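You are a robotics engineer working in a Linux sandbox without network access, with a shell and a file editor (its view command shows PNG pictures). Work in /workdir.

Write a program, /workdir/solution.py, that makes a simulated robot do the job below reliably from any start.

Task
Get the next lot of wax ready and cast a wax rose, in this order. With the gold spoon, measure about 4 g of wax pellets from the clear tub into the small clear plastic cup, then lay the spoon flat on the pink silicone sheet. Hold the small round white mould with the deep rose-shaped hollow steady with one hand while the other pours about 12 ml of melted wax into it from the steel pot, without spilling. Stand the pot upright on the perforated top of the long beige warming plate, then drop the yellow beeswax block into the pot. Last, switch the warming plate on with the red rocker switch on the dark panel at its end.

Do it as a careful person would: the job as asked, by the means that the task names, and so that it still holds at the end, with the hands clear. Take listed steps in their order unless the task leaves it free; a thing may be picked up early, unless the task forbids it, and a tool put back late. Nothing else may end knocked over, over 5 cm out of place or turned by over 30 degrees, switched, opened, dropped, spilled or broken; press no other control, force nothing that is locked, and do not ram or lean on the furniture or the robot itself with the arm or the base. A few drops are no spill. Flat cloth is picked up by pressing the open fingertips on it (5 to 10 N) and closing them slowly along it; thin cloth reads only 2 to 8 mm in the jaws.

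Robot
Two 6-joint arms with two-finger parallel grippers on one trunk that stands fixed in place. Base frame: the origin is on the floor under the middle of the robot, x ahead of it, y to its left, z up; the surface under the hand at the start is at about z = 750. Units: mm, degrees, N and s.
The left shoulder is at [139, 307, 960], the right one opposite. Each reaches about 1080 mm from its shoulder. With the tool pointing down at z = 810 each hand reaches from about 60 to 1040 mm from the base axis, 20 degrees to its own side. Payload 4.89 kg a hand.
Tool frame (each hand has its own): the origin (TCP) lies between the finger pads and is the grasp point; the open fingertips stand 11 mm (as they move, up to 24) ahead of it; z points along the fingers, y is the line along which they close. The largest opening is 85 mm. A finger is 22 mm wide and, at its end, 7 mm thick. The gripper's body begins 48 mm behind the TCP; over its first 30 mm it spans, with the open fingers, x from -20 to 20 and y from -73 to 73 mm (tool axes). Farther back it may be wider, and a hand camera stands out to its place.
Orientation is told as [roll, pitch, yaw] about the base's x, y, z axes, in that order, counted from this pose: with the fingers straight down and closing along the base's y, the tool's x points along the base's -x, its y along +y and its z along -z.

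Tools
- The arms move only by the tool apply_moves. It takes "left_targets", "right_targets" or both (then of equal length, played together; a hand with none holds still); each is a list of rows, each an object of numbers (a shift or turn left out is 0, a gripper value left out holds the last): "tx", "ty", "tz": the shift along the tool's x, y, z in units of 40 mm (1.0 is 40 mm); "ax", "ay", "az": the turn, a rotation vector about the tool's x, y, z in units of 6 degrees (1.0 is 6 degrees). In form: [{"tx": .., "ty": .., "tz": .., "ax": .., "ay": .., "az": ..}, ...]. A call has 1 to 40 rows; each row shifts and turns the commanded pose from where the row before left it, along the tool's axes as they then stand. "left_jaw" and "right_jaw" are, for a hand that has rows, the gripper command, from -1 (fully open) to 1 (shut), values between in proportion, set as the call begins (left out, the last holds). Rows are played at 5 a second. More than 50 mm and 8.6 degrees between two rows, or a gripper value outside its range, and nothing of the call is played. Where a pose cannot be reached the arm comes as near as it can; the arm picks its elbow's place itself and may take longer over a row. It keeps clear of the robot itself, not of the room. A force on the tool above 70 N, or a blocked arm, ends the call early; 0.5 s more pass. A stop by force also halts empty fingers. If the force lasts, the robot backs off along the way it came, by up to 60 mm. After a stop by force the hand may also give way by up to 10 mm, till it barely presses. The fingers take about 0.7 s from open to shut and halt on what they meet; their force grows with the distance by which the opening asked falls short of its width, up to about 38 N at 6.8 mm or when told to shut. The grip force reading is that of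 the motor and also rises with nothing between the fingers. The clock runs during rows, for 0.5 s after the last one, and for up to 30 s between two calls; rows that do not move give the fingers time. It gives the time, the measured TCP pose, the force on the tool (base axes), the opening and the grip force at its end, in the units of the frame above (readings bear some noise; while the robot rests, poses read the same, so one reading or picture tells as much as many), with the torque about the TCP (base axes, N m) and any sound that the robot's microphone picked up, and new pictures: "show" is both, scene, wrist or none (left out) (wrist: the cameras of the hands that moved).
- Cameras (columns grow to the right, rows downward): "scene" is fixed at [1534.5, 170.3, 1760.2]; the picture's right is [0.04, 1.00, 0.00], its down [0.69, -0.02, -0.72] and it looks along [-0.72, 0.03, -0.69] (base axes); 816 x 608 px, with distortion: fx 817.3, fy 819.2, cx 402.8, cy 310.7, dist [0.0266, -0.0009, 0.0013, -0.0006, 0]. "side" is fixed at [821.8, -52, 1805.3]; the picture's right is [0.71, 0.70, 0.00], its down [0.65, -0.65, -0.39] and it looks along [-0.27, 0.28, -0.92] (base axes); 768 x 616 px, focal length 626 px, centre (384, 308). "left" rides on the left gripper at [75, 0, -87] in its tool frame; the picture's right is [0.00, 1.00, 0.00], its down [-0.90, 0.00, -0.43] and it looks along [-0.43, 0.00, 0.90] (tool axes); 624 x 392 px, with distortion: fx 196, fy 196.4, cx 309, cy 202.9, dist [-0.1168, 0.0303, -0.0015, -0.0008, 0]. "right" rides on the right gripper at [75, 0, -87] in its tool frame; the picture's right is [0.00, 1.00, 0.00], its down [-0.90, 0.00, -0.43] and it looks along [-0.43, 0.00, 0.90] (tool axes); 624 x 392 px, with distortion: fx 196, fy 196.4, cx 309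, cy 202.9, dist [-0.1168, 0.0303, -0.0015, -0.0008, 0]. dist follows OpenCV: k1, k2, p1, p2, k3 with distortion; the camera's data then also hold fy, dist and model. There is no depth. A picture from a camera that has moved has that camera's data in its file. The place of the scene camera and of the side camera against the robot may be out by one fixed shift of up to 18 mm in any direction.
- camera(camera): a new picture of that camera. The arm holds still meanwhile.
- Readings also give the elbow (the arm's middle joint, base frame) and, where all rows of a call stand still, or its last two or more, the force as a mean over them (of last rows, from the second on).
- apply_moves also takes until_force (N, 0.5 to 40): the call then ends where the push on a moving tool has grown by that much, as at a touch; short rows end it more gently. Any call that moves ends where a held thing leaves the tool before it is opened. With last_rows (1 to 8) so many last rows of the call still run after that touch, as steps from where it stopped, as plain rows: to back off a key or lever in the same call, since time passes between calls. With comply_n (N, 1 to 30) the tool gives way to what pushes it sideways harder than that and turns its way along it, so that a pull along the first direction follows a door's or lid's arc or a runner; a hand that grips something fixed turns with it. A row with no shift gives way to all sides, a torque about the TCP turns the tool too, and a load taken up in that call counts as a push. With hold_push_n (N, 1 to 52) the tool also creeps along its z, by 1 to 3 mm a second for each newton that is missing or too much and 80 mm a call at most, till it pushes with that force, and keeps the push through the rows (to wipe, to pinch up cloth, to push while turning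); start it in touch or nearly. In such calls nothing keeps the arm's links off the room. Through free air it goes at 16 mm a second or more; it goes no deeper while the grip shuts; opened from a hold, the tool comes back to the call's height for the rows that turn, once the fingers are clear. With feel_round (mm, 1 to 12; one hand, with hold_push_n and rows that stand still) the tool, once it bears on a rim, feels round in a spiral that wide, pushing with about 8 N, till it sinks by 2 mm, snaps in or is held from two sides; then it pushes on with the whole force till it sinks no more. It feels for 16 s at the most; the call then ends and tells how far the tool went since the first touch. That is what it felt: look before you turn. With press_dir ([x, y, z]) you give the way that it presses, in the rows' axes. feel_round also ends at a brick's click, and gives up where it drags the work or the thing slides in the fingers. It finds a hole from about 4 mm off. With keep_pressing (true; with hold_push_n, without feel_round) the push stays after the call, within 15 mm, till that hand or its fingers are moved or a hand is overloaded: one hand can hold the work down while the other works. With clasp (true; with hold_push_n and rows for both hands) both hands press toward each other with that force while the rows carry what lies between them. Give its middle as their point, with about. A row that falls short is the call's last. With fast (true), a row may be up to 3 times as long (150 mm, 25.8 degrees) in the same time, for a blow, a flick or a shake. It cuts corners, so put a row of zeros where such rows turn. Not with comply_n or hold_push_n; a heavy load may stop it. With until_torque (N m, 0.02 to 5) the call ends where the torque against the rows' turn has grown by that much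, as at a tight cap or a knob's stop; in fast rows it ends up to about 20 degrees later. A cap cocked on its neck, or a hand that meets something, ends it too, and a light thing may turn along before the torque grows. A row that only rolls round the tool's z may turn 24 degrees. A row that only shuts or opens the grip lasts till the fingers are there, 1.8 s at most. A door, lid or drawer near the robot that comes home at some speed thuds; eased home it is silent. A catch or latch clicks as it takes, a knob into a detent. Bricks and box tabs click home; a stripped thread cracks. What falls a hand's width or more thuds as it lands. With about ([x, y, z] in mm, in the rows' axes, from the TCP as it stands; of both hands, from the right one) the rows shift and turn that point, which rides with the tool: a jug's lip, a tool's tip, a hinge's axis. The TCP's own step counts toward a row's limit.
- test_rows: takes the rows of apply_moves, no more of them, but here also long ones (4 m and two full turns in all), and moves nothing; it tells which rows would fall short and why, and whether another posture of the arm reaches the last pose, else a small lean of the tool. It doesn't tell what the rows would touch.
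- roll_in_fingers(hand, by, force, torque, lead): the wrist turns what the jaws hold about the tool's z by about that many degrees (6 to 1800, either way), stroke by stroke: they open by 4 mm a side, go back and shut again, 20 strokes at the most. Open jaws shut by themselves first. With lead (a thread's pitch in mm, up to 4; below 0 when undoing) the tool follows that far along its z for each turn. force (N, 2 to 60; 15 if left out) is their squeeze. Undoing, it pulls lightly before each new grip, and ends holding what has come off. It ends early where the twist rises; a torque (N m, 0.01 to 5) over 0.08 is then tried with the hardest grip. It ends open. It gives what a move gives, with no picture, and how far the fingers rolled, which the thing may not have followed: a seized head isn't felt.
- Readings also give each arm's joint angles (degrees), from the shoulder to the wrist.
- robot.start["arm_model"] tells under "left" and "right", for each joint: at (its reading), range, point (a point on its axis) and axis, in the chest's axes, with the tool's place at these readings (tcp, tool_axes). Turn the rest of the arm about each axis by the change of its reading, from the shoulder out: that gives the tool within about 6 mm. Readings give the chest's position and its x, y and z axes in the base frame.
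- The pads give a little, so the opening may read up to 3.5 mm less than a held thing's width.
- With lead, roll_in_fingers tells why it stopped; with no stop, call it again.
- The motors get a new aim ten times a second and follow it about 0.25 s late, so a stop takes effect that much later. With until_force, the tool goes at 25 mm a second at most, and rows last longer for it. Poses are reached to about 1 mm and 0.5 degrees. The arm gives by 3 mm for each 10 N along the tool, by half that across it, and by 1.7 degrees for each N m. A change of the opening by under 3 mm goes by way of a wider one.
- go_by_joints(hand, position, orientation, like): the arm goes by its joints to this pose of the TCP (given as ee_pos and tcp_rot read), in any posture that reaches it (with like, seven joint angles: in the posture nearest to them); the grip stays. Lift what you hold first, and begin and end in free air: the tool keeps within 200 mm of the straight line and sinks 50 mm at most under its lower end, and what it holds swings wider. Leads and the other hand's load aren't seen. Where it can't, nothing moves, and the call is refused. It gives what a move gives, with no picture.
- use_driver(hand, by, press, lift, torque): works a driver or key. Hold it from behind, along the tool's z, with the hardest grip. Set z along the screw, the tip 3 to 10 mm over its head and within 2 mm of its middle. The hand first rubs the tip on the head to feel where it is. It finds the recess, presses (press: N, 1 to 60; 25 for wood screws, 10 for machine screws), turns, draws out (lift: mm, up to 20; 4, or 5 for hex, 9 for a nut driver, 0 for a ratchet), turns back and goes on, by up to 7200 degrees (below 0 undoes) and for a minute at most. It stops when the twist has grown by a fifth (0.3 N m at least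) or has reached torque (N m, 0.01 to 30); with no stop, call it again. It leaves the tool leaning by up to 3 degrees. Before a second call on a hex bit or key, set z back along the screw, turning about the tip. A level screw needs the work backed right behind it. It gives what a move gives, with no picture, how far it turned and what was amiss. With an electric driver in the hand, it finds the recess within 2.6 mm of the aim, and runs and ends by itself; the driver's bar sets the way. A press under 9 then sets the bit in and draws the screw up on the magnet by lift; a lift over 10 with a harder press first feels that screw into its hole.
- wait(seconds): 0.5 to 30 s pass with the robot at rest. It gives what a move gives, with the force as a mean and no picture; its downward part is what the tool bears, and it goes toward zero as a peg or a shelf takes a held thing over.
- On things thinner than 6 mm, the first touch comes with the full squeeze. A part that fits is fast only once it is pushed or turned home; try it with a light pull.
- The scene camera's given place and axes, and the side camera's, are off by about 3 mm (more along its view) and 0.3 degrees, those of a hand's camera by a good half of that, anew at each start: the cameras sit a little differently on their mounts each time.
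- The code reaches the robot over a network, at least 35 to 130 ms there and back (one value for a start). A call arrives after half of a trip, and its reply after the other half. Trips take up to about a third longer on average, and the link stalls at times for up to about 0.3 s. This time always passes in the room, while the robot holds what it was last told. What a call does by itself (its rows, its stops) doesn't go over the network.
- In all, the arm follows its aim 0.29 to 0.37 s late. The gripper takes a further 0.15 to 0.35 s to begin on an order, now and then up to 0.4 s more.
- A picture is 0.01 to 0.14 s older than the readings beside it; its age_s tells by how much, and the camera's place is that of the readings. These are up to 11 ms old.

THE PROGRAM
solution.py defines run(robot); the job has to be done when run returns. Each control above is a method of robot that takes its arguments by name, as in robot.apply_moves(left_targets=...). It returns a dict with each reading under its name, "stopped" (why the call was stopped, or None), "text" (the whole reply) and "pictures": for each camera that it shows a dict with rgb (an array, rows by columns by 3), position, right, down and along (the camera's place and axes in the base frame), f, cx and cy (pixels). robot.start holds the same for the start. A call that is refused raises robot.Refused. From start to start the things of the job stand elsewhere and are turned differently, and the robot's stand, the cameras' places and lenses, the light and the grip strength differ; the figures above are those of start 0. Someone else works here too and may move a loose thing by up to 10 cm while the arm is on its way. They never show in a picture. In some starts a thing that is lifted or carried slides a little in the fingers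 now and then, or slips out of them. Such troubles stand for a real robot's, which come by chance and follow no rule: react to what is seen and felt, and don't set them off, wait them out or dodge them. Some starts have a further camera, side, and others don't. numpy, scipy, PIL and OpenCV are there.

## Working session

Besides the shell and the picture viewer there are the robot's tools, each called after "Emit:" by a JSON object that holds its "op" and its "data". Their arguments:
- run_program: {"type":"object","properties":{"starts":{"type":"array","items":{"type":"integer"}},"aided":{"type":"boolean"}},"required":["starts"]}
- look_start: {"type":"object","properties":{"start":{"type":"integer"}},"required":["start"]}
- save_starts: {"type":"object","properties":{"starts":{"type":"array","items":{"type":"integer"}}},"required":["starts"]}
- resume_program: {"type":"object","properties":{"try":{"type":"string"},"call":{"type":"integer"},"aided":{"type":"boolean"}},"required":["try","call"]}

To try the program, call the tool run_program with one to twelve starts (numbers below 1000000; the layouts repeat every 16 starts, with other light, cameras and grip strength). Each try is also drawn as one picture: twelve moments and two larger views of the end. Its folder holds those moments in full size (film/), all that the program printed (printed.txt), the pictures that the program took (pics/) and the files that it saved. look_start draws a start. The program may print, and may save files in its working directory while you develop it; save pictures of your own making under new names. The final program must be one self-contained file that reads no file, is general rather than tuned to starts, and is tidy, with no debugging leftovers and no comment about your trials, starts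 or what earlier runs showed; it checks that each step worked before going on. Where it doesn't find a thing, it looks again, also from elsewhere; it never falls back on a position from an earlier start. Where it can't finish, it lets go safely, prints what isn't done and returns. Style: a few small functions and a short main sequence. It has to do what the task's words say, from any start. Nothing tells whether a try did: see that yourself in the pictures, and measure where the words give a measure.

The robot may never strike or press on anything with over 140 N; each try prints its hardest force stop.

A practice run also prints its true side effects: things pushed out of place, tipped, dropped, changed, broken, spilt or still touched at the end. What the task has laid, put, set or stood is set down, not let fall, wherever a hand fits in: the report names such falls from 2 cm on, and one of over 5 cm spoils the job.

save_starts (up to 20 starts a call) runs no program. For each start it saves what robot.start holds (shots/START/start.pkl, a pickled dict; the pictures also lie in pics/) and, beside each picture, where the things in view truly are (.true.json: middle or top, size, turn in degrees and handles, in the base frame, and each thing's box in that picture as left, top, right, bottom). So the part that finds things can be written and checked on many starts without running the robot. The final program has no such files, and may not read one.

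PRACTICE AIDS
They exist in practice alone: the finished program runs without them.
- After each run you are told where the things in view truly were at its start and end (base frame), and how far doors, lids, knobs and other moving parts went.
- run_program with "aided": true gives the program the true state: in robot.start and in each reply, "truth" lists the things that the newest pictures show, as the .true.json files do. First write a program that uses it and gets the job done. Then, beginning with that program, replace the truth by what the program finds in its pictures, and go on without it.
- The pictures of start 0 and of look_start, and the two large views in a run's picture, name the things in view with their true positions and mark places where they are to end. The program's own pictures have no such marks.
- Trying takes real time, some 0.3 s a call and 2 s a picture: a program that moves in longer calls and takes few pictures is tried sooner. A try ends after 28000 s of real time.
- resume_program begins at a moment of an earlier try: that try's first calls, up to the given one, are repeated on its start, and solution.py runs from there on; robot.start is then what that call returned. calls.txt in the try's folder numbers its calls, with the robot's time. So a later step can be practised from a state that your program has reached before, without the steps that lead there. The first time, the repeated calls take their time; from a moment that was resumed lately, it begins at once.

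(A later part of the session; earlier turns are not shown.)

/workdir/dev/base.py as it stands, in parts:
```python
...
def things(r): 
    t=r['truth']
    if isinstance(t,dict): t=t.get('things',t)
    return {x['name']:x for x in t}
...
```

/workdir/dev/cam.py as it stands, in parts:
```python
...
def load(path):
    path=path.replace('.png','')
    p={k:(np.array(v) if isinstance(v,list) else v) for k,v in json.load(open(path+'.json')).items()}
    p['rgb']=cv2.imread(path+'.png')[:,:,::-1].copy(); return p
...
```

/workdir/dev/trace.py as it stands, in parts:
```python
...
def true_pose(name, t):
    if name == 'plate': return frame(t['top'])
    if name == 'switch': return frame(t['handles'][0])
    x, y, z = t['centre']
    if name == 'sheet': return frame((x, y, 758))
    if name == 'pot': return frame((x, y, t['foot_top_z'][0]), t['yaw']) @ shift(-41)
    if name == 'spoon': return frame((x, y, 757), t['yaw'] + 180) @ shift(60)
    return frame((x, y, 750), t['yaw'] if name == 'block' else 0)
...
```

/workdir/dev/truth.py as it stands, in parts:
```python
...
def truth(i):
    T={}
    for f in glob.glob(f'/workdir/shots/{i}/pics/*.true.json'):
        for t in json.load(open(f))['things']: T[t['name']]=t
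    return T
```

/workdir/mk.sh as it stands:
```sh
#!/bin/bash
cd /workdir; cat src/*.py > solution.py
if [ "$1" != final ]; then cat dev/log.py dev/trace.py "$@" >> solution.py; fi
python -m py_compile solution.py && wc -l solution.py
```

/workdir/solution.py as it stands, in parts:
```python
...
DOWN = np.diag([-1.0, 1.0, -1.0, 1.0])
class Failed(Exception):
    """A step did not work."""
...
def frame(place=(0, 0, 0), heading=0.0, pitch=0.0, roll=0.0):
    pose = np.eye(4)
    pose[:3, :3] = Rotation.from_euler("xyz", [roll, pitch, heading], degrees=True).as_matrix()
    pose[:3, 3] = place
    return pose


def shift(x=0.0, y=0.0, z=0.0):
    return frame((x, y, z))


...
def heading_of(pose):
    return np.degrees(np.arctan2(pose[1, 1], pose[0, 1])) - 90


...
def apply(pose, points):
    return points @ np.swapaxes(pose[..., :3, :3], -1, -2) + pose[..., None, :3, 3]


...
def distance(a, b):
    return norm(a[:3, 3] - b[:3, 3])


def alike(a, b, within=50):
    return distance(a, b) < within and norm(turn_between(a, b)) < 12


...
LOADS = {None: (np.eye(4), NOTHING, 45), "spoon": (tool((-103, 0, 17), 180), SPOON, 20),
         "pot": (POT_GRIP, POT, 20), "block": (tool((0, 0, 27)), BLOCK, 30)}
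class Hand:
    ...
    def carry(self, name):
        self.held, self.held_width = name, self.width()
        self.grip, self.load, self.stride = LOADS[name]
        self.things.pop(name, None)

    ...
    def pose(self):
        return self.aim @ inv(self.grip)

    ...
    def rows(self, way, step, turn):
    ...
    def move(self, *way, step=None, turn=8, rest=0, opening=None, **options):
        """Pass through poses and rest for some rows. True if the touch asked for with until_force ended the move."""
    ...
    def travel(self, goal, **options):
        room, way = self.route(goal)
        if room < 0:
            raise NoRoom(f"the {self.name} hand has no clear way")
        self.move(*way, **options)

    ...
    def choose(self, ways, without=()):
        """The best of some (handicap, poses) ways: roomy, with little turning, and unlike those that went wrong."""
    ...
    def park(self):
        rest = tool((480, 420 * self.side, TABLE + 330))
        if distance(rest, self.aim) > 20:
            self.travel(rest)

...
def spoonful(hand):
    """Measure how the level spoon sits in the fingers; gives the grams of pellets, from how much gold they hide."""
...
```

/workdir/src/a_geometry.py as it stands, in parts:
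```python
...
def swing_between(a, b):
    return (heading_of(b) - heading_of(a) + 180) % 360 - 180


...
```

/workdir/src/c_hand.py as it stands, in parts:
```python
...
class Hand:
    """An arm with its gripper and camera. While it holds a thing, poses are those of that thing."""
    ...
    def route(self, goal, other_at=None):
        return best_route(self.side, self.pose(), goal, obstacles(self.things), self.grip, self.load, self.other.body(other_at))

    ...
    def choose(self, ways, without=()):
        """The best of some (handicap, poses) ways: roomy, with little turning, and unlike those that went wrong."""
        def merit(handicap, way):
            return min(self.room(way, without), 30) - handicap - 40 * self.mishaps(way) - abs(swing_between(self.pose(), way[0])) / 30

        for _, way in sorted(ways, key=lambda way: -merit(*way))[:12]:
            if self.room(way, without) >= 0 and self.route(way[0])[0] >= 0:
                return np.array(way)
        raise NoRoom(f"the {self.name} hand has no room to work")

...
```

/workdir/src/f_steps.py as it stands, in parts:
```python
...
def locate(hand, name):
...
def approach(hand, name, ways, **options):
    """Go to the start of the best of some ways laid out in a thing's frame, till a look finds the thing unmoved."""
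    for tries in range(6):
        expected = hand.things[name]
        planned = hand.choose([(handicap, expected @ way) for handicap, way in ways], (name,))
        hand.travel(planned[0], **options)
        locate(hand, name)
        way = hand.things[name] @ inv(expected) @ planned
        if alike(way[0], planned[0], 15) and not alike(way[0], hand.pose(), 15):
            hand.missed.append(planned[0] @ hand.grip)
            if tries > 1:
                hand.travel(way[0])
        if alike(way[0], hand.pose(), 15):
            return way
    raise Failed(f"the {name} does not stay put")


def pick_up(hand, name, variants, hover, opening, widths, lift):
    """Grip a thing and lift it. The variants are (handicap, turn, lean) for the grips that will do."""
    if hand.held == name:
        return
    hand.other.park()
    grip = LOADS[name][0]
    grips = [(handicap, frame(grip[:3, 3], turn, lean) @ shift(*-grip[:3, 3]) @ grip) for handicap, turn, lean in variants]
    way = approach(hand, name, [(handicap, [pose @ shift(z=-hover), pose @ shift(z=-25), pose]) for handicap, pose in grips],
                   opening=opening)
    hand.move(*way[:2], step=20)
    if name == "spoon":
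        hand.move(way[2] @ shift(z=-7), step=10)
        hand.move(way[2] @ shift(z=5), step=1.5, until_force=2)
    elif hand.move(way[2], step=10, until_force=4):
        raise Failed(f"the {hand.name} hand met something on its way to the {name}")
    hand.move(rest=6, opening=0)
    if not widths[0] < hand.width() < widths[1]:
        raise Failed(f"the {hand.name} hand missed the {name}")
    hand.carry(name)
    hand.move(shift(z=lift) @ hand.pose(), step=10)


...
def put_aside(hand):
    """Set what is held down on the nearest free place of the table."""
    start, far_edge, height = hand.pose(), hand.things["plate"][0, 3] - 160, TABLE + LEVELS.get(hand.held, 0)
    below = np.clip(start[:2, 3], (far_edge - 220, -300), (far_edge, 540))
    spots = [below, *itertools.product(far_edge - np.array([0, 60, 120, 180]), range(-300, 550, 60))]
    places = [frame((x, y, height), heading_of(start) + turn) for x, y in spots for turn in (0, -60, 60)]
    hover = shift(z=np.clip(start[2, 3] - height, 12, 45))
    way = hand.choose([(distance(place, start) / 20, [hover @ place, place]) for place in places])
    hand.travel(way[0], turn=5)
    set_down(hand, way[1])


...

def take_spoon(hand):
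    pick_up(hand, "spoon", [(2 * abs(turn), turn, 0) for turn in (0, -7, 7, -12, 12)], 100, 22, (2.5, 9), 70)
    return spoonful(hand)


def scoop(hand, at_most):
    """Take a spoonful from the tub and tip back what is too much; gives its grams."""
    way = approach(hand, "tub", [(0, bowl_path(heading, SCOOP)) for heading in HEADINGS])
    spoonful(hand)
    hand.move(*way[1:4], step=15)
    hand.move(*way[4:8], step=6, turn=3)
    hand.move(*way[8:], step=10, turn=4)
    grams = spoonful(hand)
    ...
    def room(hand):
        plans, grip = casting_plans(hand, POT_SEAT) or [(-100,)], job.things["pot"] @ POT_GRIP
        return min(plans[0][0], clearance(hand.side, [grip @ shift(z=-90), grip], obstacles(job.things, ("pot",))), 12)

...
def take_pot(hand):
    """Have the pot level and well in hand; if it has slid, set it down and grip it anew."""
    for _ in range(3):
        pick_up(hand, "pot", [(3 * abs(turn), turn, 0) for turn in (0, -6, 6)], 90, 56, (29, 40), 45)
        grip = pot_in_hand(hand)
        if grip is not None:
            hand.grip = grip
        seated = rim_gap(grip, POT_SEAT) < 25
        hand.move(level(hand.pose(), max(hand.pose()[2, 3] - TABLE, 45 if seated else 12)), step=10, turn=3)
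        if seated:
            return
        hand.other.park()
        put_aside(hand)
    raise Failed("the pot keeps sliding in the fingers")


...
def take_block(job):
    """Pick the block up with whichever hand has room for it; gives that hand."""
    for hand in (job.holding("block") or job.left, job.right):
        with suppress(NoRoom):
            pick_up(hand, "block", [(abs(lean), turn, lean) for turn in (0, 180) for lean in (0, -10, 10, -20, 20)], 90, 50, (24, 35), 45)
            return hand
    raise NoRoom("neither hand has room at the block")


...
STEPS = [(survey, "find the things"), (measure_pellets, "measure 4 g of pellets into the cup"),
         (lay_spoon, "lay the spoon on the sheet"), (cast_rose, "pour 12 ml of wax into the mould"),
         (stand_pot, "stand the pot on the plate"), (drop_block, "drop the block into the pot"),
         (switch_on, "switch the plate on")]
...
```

```bash
cd /workdir; cp solution.py /workdir/dev/solution_023.py; cp -r src /tmp/src_023; python - <<'E'
p='src/f_steps.py'; s=open(p).read()
s=s.replace('''        planned = hand.choose([(handicap, expected @ way) for handicap, way in ways], (name,))
        hand.travel(planned[0], **options)
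''','''        try:
            planned = hand.choose([(handicap, expected @ way) for handicap, way in ways], (name,))
        except NoRoom:
            locate(hand, name)
            if alike(hand.things[name], expected, 5):
                raise
            continue
        hand.travel(planned[0], **options)
''')
s=s.replace('''    """Grip a thing and lift it. The variants are (handicap, turn, lean) for the grips that will do."""
    if hand.held == name:
        return
    hand.other.park()
    grip = LOADS[name][0]
    grips = [(handicap, frame(grip[:3, 3], turn, lean) @ shift(*-grip[:3, 3]) @ grip) for handicap, turn, lean in variants]
''','''    """Grip a thing and lift it; gives the grip chosen. The variants of its usual grip are (handicap, shift, turn, lean)."""
    if hand.held == name:
        return hand.grip
    hand.other.park()
    usual = LOADS[name][0]
    grips = [(handicap, shift(along) @ frame(usual[:3, 3], turn, lean) @ shift(*-usual[:3, 3]) @ usual)
             for handicap, along, turn, lean in variants]
''')
s=s.replace('''    hand.carry(name)
    hand.move(shift(z=lift) @ hand.pose(), step=10)
''','''    grip = inv(hand.things[name]) @ way[2]
    hand.carry(name)
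    hand.move(shift(z=lift) @ hand.pose(), step=10)
    return grip
''')
s=s.replace('''    """Set what is held down on the nearest free place of the table."""''','''    """Set what is held down on the nearest place of the table that leaves room for its usual grip."""''')
s=s.replace('''    hover = shift(z=np.clip(start[2, 3] - height, 12, 45))
    way = hand.choose([(distance(place, start) / 20, [hover @ place, place]) for place in places])
''','''    hover, regrip = shift(z=np.clip(start[2, 3] - height, 12, 45)), LOADS[hand.held][0] @ inv(hand.grip)
    way = hand.choose([(distance(place, start) / 20, [hover @ place, place, place @ regrip]) for place in places])
''')
s=s.replace('''def take_spoon(hand):
    pick_up(hand, "spoon", [(2 * abs(turn), turn, 0) for turn in (0, -7, 7, -12, 12)], 100, 22, (2.5, 9), 70)
    return spoonful(hand)
''','''def take_spoon(hand):
    """Have the spoon by the end of its handle; if it lies too cramped for that, move it first by any grip that has room."""
    working = [(2 * abs(turn), 0, turn, 0) for turn in (0, -7, 7, -12, 12)]
    spare = [(45 + abs(lean) / 2, along, turn, lean) for along in (-15, 40, 70) for turn in (0, 180) for lean in (0, -30, 30)]
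    for _ in range(3):
        grip = pick_up(hand, "spoon", working + spare, 100, 22, (2.5, 9), 70)
        if distance(inv(grip), inv(LOADS["spoon"][0])) < 35:
            return spoonful(hand)
        hand.grip = grip
        put_aside(hand)
    raise Failed("the spoon cannot be taken by the end of its handle")
''')
s=s.replace('[(3 * abs(turn), turn, 0) for turn in (0, -6, 6)]','[(3 * abs(turn), 0, turn, 0) for turn in (0, -6, 6)]')
s=s.replace('[(abs(lean), turn, lean) for turn in (0, 180)','[(abs(lean), 0, turn, lean) for turn in (0, 180)')
open(p,'w').write(s)
E
./mk.sh; cat dev/truth.py; cat dev/D.py
```

```text
1168 solution.py
import json,glob,numpy as np
def truth(i):
    T={}
    for f in glob.glob(f'/workdir/shots/{i}/pics/*.true.json'):
        for t in json.load(open(f))['things']: T[t['name']]=t
    return T
from dev.S import *
def alltruth(S):
    T={}
    for s in S:
        for k,v in s['truth'].items(): T.setdefault(k,v)
    return T
def offn(p,X): d=np.asarray(X)[:3]-p['position']; return np.degrees(np.arctan2(norm(d[:2]),-d[2]))
```

```bash
cd /workdir; cat > dev/mc_spoon.py <<'E'
import sys,os,pickle,copy,numpy as np,io,contextlib; sys.path.insert(0,'/workdir/dev')
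from truth import truth
os.makedirs('/tmp/dry/start0',exist_ok=True); os.chdir('/tmp/dry/start0')
g={}; exec(open('/workdir/solution.py').read(),g); globals().update({k:v for k,v in g.items() if not k.startswith('__')})
g['note']=lambda *a:None
def trial(i,seed):
    rng=np.random.default_rng(seed*100+i); T=truth(i); st=pickle.load(open(f'/workdir/shots/{i}/start.pkl','rb'))
    class R:
        class Refused(Exception): pass
        start=st; w={'left':85,'right':85}
        P={h:frame(st[h+'_ee_pos'])@DOWN for h in('left','right')}
        def apply_moves(s,**kw):
            h='left' if 'left_targets' in kw else 'right'; rows=kw[h+'_targets']; stop=None
            if kw.get('until_force') in (2.5,8): rows=rows[:len(rows)//2]; stop='as much as was asked'
            for r in rows:
                M=np.eye(4); M[:3,3]=np.array([r.get(k,0) for k in('tx','ty','tz')])*40; M[:3,:3]=Rotation.from_rotvec(np.array([r.get(k,0) for k in('ax','ay','az')])*6,degrees=True).as_matrix(); s.P[h]=s.P[h]@M
            if h+'_jaw' in kw: s.w[h]=max((1-kw[h+'_jaw'])*42.5,4.3)
            r=dict(stopped=stop,text='',pictures={h:None})
            for k in s.P: r.update({k+'_ee_pos':s.P[k][:3,3].tolist(),k+'_tcp_rot':Rotation.from_matrix((s.P[k]@DOWN)[:3,:3]).as_euler('xyz',degrees=True).tolist(),k+'_gripper_width':s.w[k]})
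            return r
    job=g['real_job'](R())
    for n in('plate','sheet','tub','pot','mould','block','spoon','cup'): job.things[n]=true_pose(n,T[NAMES[n]])
    s0=job.things['spoon']; rad=dict(tub=47,cup=20,block=22,pot=45,mould=35)
    while True:
        P=shift(*rng.uniform(-130,130,2))@s0@shift(-60)@frame(heading=rng.uniform(-50,50))@shift(60)
        pts=apply(P,np.array([(x,0,0) for x in range(-137,16,8)],float))
        gap=min(norm(pts[:,:2]-job.things[n][:2,3],axis=1).min()-r-3 for n,r in rad.items())
        gap=min(gap,job.things['plate'][0,3]-75-pts[:,0].max())
        if 0<gap<40 and pts[:,0].min()>290: break
    job.things['spoon']=P
    g['find_close']=lambda name,pic,things: things[name]; g['spoonful']=lambda h:0
    n=[]; pu=pick_up
    def f(*a):
        x=pu(*a); n.append((round(x[0,3]),round(heading_of(x)),round(np.degrees(np.arccos(-x[2,2]))))); return x
    g['pick_up']=f
    try: take_spoon(job.left); r='ok'
    except Failed as e: r=str(e)
    near=min(rad,key=lambda n:norm(pts[:,:2]-job.things[n][:2,3],axis=1).min()-rad[n])
    print(i,seed,'gap %.0f'%gap,near,r,n,flush=True)
for seed in map(int,sys.argv[1:]):
    for i in range(16): trial(i,seed)
E
(timeout 500 python dev/mc_spoon.py 1 2 3 > /tmp/m1 2>&1 & timeout 500 python dev/mc_spoon.py 4 5 6 > /tmp/m2 2>&1; wait); cat /tmp/m1 /tmp/m2 | grep -c " ok "; cat /tmp/m1 /tmp/m2 | wc -l;  cat /tmp/m1 /tmp/m2 | grep -v "ok \[([^)]*)\]"
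```

```text
92
96
3 1 gap 16 cup ok [(-33, -180, 0), (-103, -180, 0)]
10 1 gap 35 cup ok [(-33, 0, 0), (-103, -180, 0)]
14 1 gap 34 block ok [(-33, 0, 0), (-103, -180, 0)]
13 2 gap 7 tub ok [(-33, -180, 0), (-103, -180, 0)]
15 2 gap 12 tub ok [(-33, -180, 0), (-103, -180, 0)]
2 3 gap 6 tub ok [(-118, -180, 30), (-103, -180, 0)]
4 3 gap 6 block ok [(-33, 0, 0), (-103, -180, 0)]
9 3 gap 3 cup ok [(-33, -180, 0), (-103, -180, 0)]
15 3 gap 10 tub ok [(-33, -180, 0), (-103, -180, 0)]
1 4 gap 21 tub the left hand has no room to work [(-118, 0, 0)]
4 4 gap 38 block ok [(-33, 0, 0), (-103, -180, 0)]
6 4 gap 35 block ok [(-33, -180, 0), (-103, -180, 0)]
7 4 gap 8 tub the left hand has no room to work [(-118, 0, 0)]
13 4 gap 36 tub ok [(-33, -180, 0), (-103, -180, 0)]
0 5 gap 33 block ok [(-33, 0, 0), (-103, -180, 0)]
1 5 gap 17 tub the left hand has no room to work [(-118, 0, 30)]
2 5 gap 26 tub ok [(-118, -180, 30), (-103, -180, 0)]
3 5 gap 9 cup ok [(-33, -180, 0), (-103, -180, 0)]
7 5 gap 21 tub the left hand has no room to work []
9 5 gap 38 tub ok [(-33, -180, 0), (-103, -180, 0)]
10 5 gap 14 pot ok [(-33, 0, 0), (-103, -180, 0)]
6 6 gap 31 block ok [(-33, -180, 0), (-103, -180, 0)]
9 6 gap 27 cup ok [(-33, -180, 0), (-103, -180, 0)]
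```

```bash
cd /workdir; cat > /tmp/dbg.py <<'E'
import sys; sys.argv=sys.argv[:1]
exec(open('/workdir/dev/mc_spoon.py').read())
ch=Hand.choose
def choose(self,ways,without=()):
    try: return ch(self,ways,without)
    except NoRoom:
        print('pose',self.pose()[:3,3].round(),round(heading_of(self.pose())),{k:(v[:2,3].round().tolist(),round(heading_of(v))) for k,v in self.things.items()})
        def merit(handicap, way): return min(self.room(way, without), 30) - handicap - abs(swing_between(self.pose(), way[0])) / 30
        for h,w in sorted(ways,key=lambda w:-merit(*w))[:14]: print('  ',round(h),w[0][:3,3].round(),round(heading_of(w[0])),[round(self.room([p],without)) for p in w],round(self.room(w,without)),round(self.route(w[0])[0]))
        raise
Hand.choose=choose
for a in((1,4),(7,5),(1,5)): trial(*a)
E
python /tmp/dbg.py | cut -c1-250
```

```text
pose [528. 480. 822.] -76 {'plate': ([777.0, 247.0], 0), 'sheet': ([850.0, 475.0], 0), 'tub': ([585.0, 543.0], 0), 'pot': ([470.0, -42.0], -90), 'mould': ([627.0, -298.0], 0), 'block': ([489.0, 193.0], 85), 'cup': ([380.0, 225.0], 0)}
   16 [437. 180. 802.] -16 [2, -4, -57] -63 30
   19 [617. 120. 802.] -16 [29, -11, -60] -60 30
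   18 [557. 120. 802.] -16 [34, 2, -56] -64 30
   15 [497. 180. 802.] -16 [-1, -15, -53] -67 30
   15 [557. 180. 802.] -16 [19, -5, -8] -71 30
   18 [497. 120. 802.] -16 [13, -2, -51] -69 30
   16 [617. 180. 802.] -16 [28, -11, -11] -73 30
   22 [617.  60. 802.] -16 [-4, -17, -4] -72 29
   19 [437. 120. 802.] -16 [31, 15, 6] -76 30
   13 [437. 240. 802.] -16 [4, 0, 11] -85 30
   21 [557.  60. 802.] -16 [3, -3, -16] -77 30
   13 [497. 240. 802.] -16 [3, -15, -15] -86 30
   13 [557. 240. 802.] -16 [24, 13, 17] -87 30
   13 [617. 240. 802.] -16 [39, 15, 15] -88 30
1 4 gap 21 tub the left hand has no room to work [(-118, 0, 0)]
pose [ 448.  452. 1048.] 0 {'plate': ([777.0, 297.0], 0), 'sheet': ([850.0, 525.0], 0), 'tub': ([587.0, 590.0], 0), 'pot': ([500.0, 40.0], -182), 'mould': ([418.0, -266.0], 0), 'block': ([354.0, 169.0], 75), 'spoon': ([584.0, 487.0], -48), 'cup': ([6
   0 [515. 564. 874.] -228 [33, -15, -19] -19 30
   14 [515. 564. 874.] -235 [33, -15, -19] -19 30
   14 [515. 564. 874.] -221 [33, -15, -19] -19 30
   24 [515. 564. 874.] -240 [33, -15, -19] -19 30
   24 [515. 564. 874.] -216 [33, -15, -19] -19 30
   45 [505. 575. 874.] -48 [34, -12, -19] -19 30
   45 [542. 534. 874.] -48 [33, -15, -19] -19 30
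   45 [562. 512. 874.] -48 [33, -14, -19] -19 30
   60 [472. 612. 861.] -48 [45, 3, -6] -6 30
   45 [505. 575. 874.] -228 [34, -12, -19] -19 30
   45 [542. 534. 874.] -228 [33, -15, -19] -19 30
   45 [562. 512. 874.] -228 [33, -14, -19] -19 30
   60 [595. 475. 861.] -48 [34, 1, -8] -8 30
   60 [472. 612. 861.] -228 [45, 3, -6] -6 30
7 5 gap 21 tub the left hand has no room to work []
pose [585. 457. 823.] -39 {'plate': ([777.0, 247.0], 0), 'sheet': ([850.0, 475.0], 0), 'tub': ([585.0, 543.0], 0), 'pot': ([470.0, -42.0], -90), 'mould': ([627.0, -298.0], 0), 'block': ([489.0, 193.0], 85), 'cup': ([380.0, 225.0], 0)}
   4 [617. 480. 802.] 21 [6, 6, -58] -62 30
   4 [557. 480. 802.] 21 [4, 4, -56] -64 30
   3 [585. 457. 802.] 21 [21, 21, -55] -65 29
   6 [497. 420. 802.] 21 [-55, -54, -52] -68 21
   4 [557. 420. 802.] 21 [14, 15, 3] -73 30
   6 [617. 540. 802.] 21 [-12, -12, -4] -72 30
   6 [497. 480. 802.] 21 [-60, -60, 2] -72 -100
   4 [617. 420. 802.] 21 [33, 33, 7] -77 30
   27 [437. -60. 802.] -39 [-12, -12, -60] -60 30
   5 [557. 540. 802.] 21 [-12, -12, 10] -80 30
   29 [ 497. -120.  802.] -39 [-11, -19, -58] -62 30
   8 [437. 420. 802.] 21 [-82, -77, -60] -82 -100
   29 [ 557. -120.  802.] -39 [-11, -19, -55] -65 30
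   26 [497. -60. 802.] -39 [-12, -12, -52] -68 30
1 5 gap 17 tub the left hand has no room to work [(-118, 0, 30)]
```

```bash
cd /workdir; python - <<'E'
p='src/f_steps.py'; s=open(p).read()
s=s.replace('''for x, y in spots for turn in (0, -60, 60)]''','''for x, y in spots for turn in range(0, 360, 60)]''')
s=s.replace('''    way = hand.choose([(distance(place, start) / 20, [hover @ place, place, place @ regrip]) for place in places])
''','''    way = hand.choose([(distance(place, start) / 20 + 2 * max(15 - hand.room([place @ regrip]), 0), [hover @ place, place])
                       for place in places])
''')
s=s.replace("for lean in (0, -30, 30)]","for lean in (0, -25, 25, -45, 45)]")
open(p,'w').write(s)
p='src/c_hand.py'; s=open(p).read()
s=s.replace('''        for _, way in sorted(ways, key=lambda way: -merit(*way))[:12]:
            if self.room(way, without) >= 0 and self.route(way[0])[0] >= 0:
''','''        roomy = [(handicap, way) for handicap, way in ways if self.room(way, without) >= 0]
        for _, way in sorted(roomy, key=lambda way: -merit(*way))[:12]:
            if self.route(way[0])[0] >= 0:
''')
open(p,'w').write(s)
E
./mk.sh; time (timeout 560 python dev/mc_spoon.py 1 2 3 7 8 > /tmp/m1 2>&1 & timeout 560 python dev/mc_spoon.py 4 5 6 9 10 > /tmp/m2 2>&1; wait); cat /tmp/m1 /tmp/m2 | grep -c " ok "; cat /tmp/m1 /tmp/m2 | wc -l;  cat /tmp/m1 /tmp/m2 | grep -v "ok \[([^)]*)\]"
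```

```text
1170 solution.py
157
160
3 1 gap 16 cup ok [(-33, -180, 0), (-103, -180, 0)]
10 1 gap 35 cup ok [(-33, 0, 0), (-103, -180, 0)]
14 1 gap 34 block ok [(-33, 0, 0), (-103, -180, 0)]
13 2 gap 7 tub ok [(-33, -180, 0), (-103, -180, 0)]
15 2 gap 12 tub ok [(-33, -180, 0), (-103, -180, 0)]
2 3 gap 6 tub ok [(-118, -180, 25), (-103, -180, 0)]
4 3 gap 6 block ok [(-33, 0, 0), (-103, -180, 0)]
9 3 gap 3 cup ok [(-33, -180, 0), (-103, -180, 0)]
15 3 gap 10 tub ok [(-33, -180, 0), (-103, -180, 0)]
9 7 gap 1 cup ok [(-33, -180, 0), (-103, -180, 0)]
15 7 gap 28 tub ok [(-33, -180, 25), (-103, -180, 0)]
0 8 gap 26 tub ok [(-33, -180, 0), (-103, -180, 0)]
4 8 gap 12 block ok [(-33, 0, 0), (-103, -180, 0)]
9 8 gap 32 tub the left hand has no room to work []
12 8 gap 33 cup ok [(-33, -180, 0), (-103, -180, 0)]
1 4 gap 21 tub ok [(-118, 0, 0), (-103, -180, 0)]
4 4 gap 38 block ok [(-33, 0, 0), (-103, -180, 0)]
6 4 gap 35 block ok [(-33, -180, 0), (-103, -180, 0)]
7 4 gap 8 tub ok [(-118, 0, 0), (-103, -180, 0)]
13 4 gap 36 tub ok [(-33, -180, 0), (-103, -180, 0)]
0 5 gap 33 block ok [(-33, 0, 0), (-103, -180, 0)]
1 5 gap 17 tub ok [(-118, 0, 25), (-103, -180, 0)]
2 5 gap 26 tub ok [(-118, -180, 25), (-103, -180, 0)]
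3 5 gap 9 cup ok [(-33, -180, 0), (-103, -180, 0)]
7 5 gap 21 tub the left hand has no room to work []
9 5 gap 38 tub ok [(-33, -180, 0), (-103, -180, 0)]
10 5 gap 14 pot ok [(-33, 0, 0), (-103, -180, 0)]
6 6 gap 31 block ok [(-33, -180, 0), (-103, -180, 0)]
9 6 gap 27 cup ok [(-33, -180, 0), (-103, -180, 0)]
8 9 gap 3 cup ok [(-33, 0, 0), (-103, -180, 0)]
9 9 gap 10 cup ok [(-33, -180, 0), (-103, -180, 0)]
14 9 gap 29 block ok [(-33, 0, 0), (-103, -180, 0)]
15 9 gap 20 tub ok [(-33, -180, 0), (-103, -180, 0)]
1 10 gap 9 tub ok [(-118, 0, 25), (-103, -180, 0)]
2 10 gap 33 block the left hand has no room to work []
4 10 gap 14 block ok [(-33, 0, 0), (-103, -180, 0)]
15 10 gap 4 tub ok [(-33, -180, 0), (-103, -180, 0)]
real	0m47.629s
user	1m24.566s
sys	0m0.363s
```

```bash
cd /workdir; sed -i 's/for a in((1,4),(7,5),(1,5))/for a in((9,8),(7,5),(2,10))/; s/-merit(\*w))\[:14\]/-self.room(w[1],without))[:6]/' /tmp/dbg.py; python /tmp/dbg.py | cut -c1-330
```

```text
pose [ 552.  435. 1053.] 0 {'plate': ([826.0, 248.0], 0), 'sheet': ([899.0, 475.0], 0), 'tub': ([634.0, 517.0], 0), 'pot': ([616.0, -274.0], -249), 'mould': ([407.0, -284.0], 0), 'block': ([438.0, 245.0], -100), 'spoon': ([702.0, 388.0], -263), 'cup': ([652.0, 121.0], 0)}
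   68 [697. 426. 845.] -263 [28, -5, -9] -9 28
   58 [701. 398. 865.] -83 [37, 1, -10] -10 30
   58 [701. 398. 865.] -263 [37, 1, -10] -10 30
   45 [706. 356. 874.] -83 [35, -2, -12] -12 30
   45 [706. 356. 874.] -263 [35, -2, -12] -12 30
   68 [701. 396. 845.] -83 [16, -8, -12] -12 30
9 8 gap 32 tub the left hand has no room to work []
pose [ 448.  452. 1048.] 0 {'plate': ([777.0, 297.0], 0), 'sheet': ([850.0, 525.0], 0), 'tub': ([587.0, 590.0], 0), 'pot': ([500.0, 40.0], -182), 'mould': ([418.0, -266.0], 0), 'block': ([354.0, 169.0], 75), 'spoon': ([584.0, 487.0], -48), 'cup': ([616.0, 173.0], 0)}
   58 [477. 606. 865.] -228 [42, 2, -6] -6 30
   58 [477. 606. 865.] -48 [42, 2, -6] -6 30
   68 [458. 628. 845.] -228 [54, 5, -8] -8 30
   68 [458. 628. 845.] -48 [54, 5, -8] -8 30
   58 [590. 481. 865.] -228 [40, 0, -8] -8 30
   58 [590. 481. 865.] -48 [40, 0, -8] -8 30
7 5 gap 21 tub the left hand has no room to work []
pose [ 517.  534. 1084.] 0 {'plate': ([727.0, 247.0], 0), 'sheet': ([800.0, 475.0], 0), 'tub': ([468.0, 388.0], 0), 'pot': ([385.0, -167.0], -262), 'mould': ([579.0, -167.0], 0), 'block': ([308.0, 317.0], 10), 'spoon': ([347.0, 378.0], -130), 'cup': ([353.0, 162.0], 0)}
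   68 [468. 523. 845.] 50 [51, 9, 0] 0 30
   68 [468. 523. 845.] -130 [7, 9, 0] 0 7
   45 [368. 403. 874.] 50 [35, 4, -4] -4 30
   45 [368. 403. 874.] -130 [35, 4, -4] -4 30
   58 [450. 501. 865.] 50 [42, 4, -5] -5 30
   58 [450. 501. 865.] -130 [17, 4, -5] -5 17
2 10 gap 33 block the left hand has no room to work []
```

```bash
cd /workdir; cat > dev/exp6.py <<'E'

SPARE={212:(70,0,0),213:(70,180,0),214:(-15,0,25),215:(-15,0,45),216:(40,180,-25),217:(-15,180,45),218:(70,0,-45),219:(40,0,0)}
def spare_test(job):
    global pick_up
    real=pick_up; done=[]
    def once(hand,name,variants,*a):
        if not done:
            done.append(1); v=SPARE[START]
            try: return real(hand,name,[(0,*v)],*a)
            except NoRoom: return real(hand,name,[(0,v[0],180-v[1],v[2])],*a)
        return real(hand,name,variants,*a)
    pick_up=once
    try: take_spoon(job.left)
    finally: pick_up=real
    print('retaken')
_run=run
def run(robot):
    if int(os.getcwd().split('start')[-1].split('_')[0]) in SPARE: STEPS[1:]=[(spare_test,'spare')]
    _run(robot)
E
./mk.sh dev/exp6.py; head -5 dev/exp5.py; grep -n "START" dev/exp5.py | head
```

```text
1189 solution.py

# ======== mass balance: cast, then tip the pot out
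def real_run(robot):
    job = Job(robot); survey(job); job.attempt(cast_rose)
    pourer = job.holding('pot'); pourer.other.park()
```

```bash
cd /workdir; grep -n START dev/exp*.py | head -5; python - <<'E'
p='dev/exp6.py'; s=open(p).read()
s=s[:s.index('_run=run')]+'''_run=real_run
def real_run(robot):
    print('start',START)
    if START in SPARE: STEPS[1:]=[(spare_test,'spare')]
    _run(robot)
'''
open(p,'w').write(s)
E
./mk.sh dev/exp6.py
```

```text
dev/exp1.py:39:    names = list(VARIANTS); k = START % len(names)
dev/exp2.py:4:    job = Job(robot); rng = np.random.default_rng(START); out = []
dev/exp3.py:5:    rng = np.random.default_rng(START + 5); final = rng.uniform(52.6, 54.2)
dev/exp3.py:7:    if START not in (51,):
dev/exp4.py:4:    mould = hand.things["mould"]; g = START % 4
1190 solution.py
```

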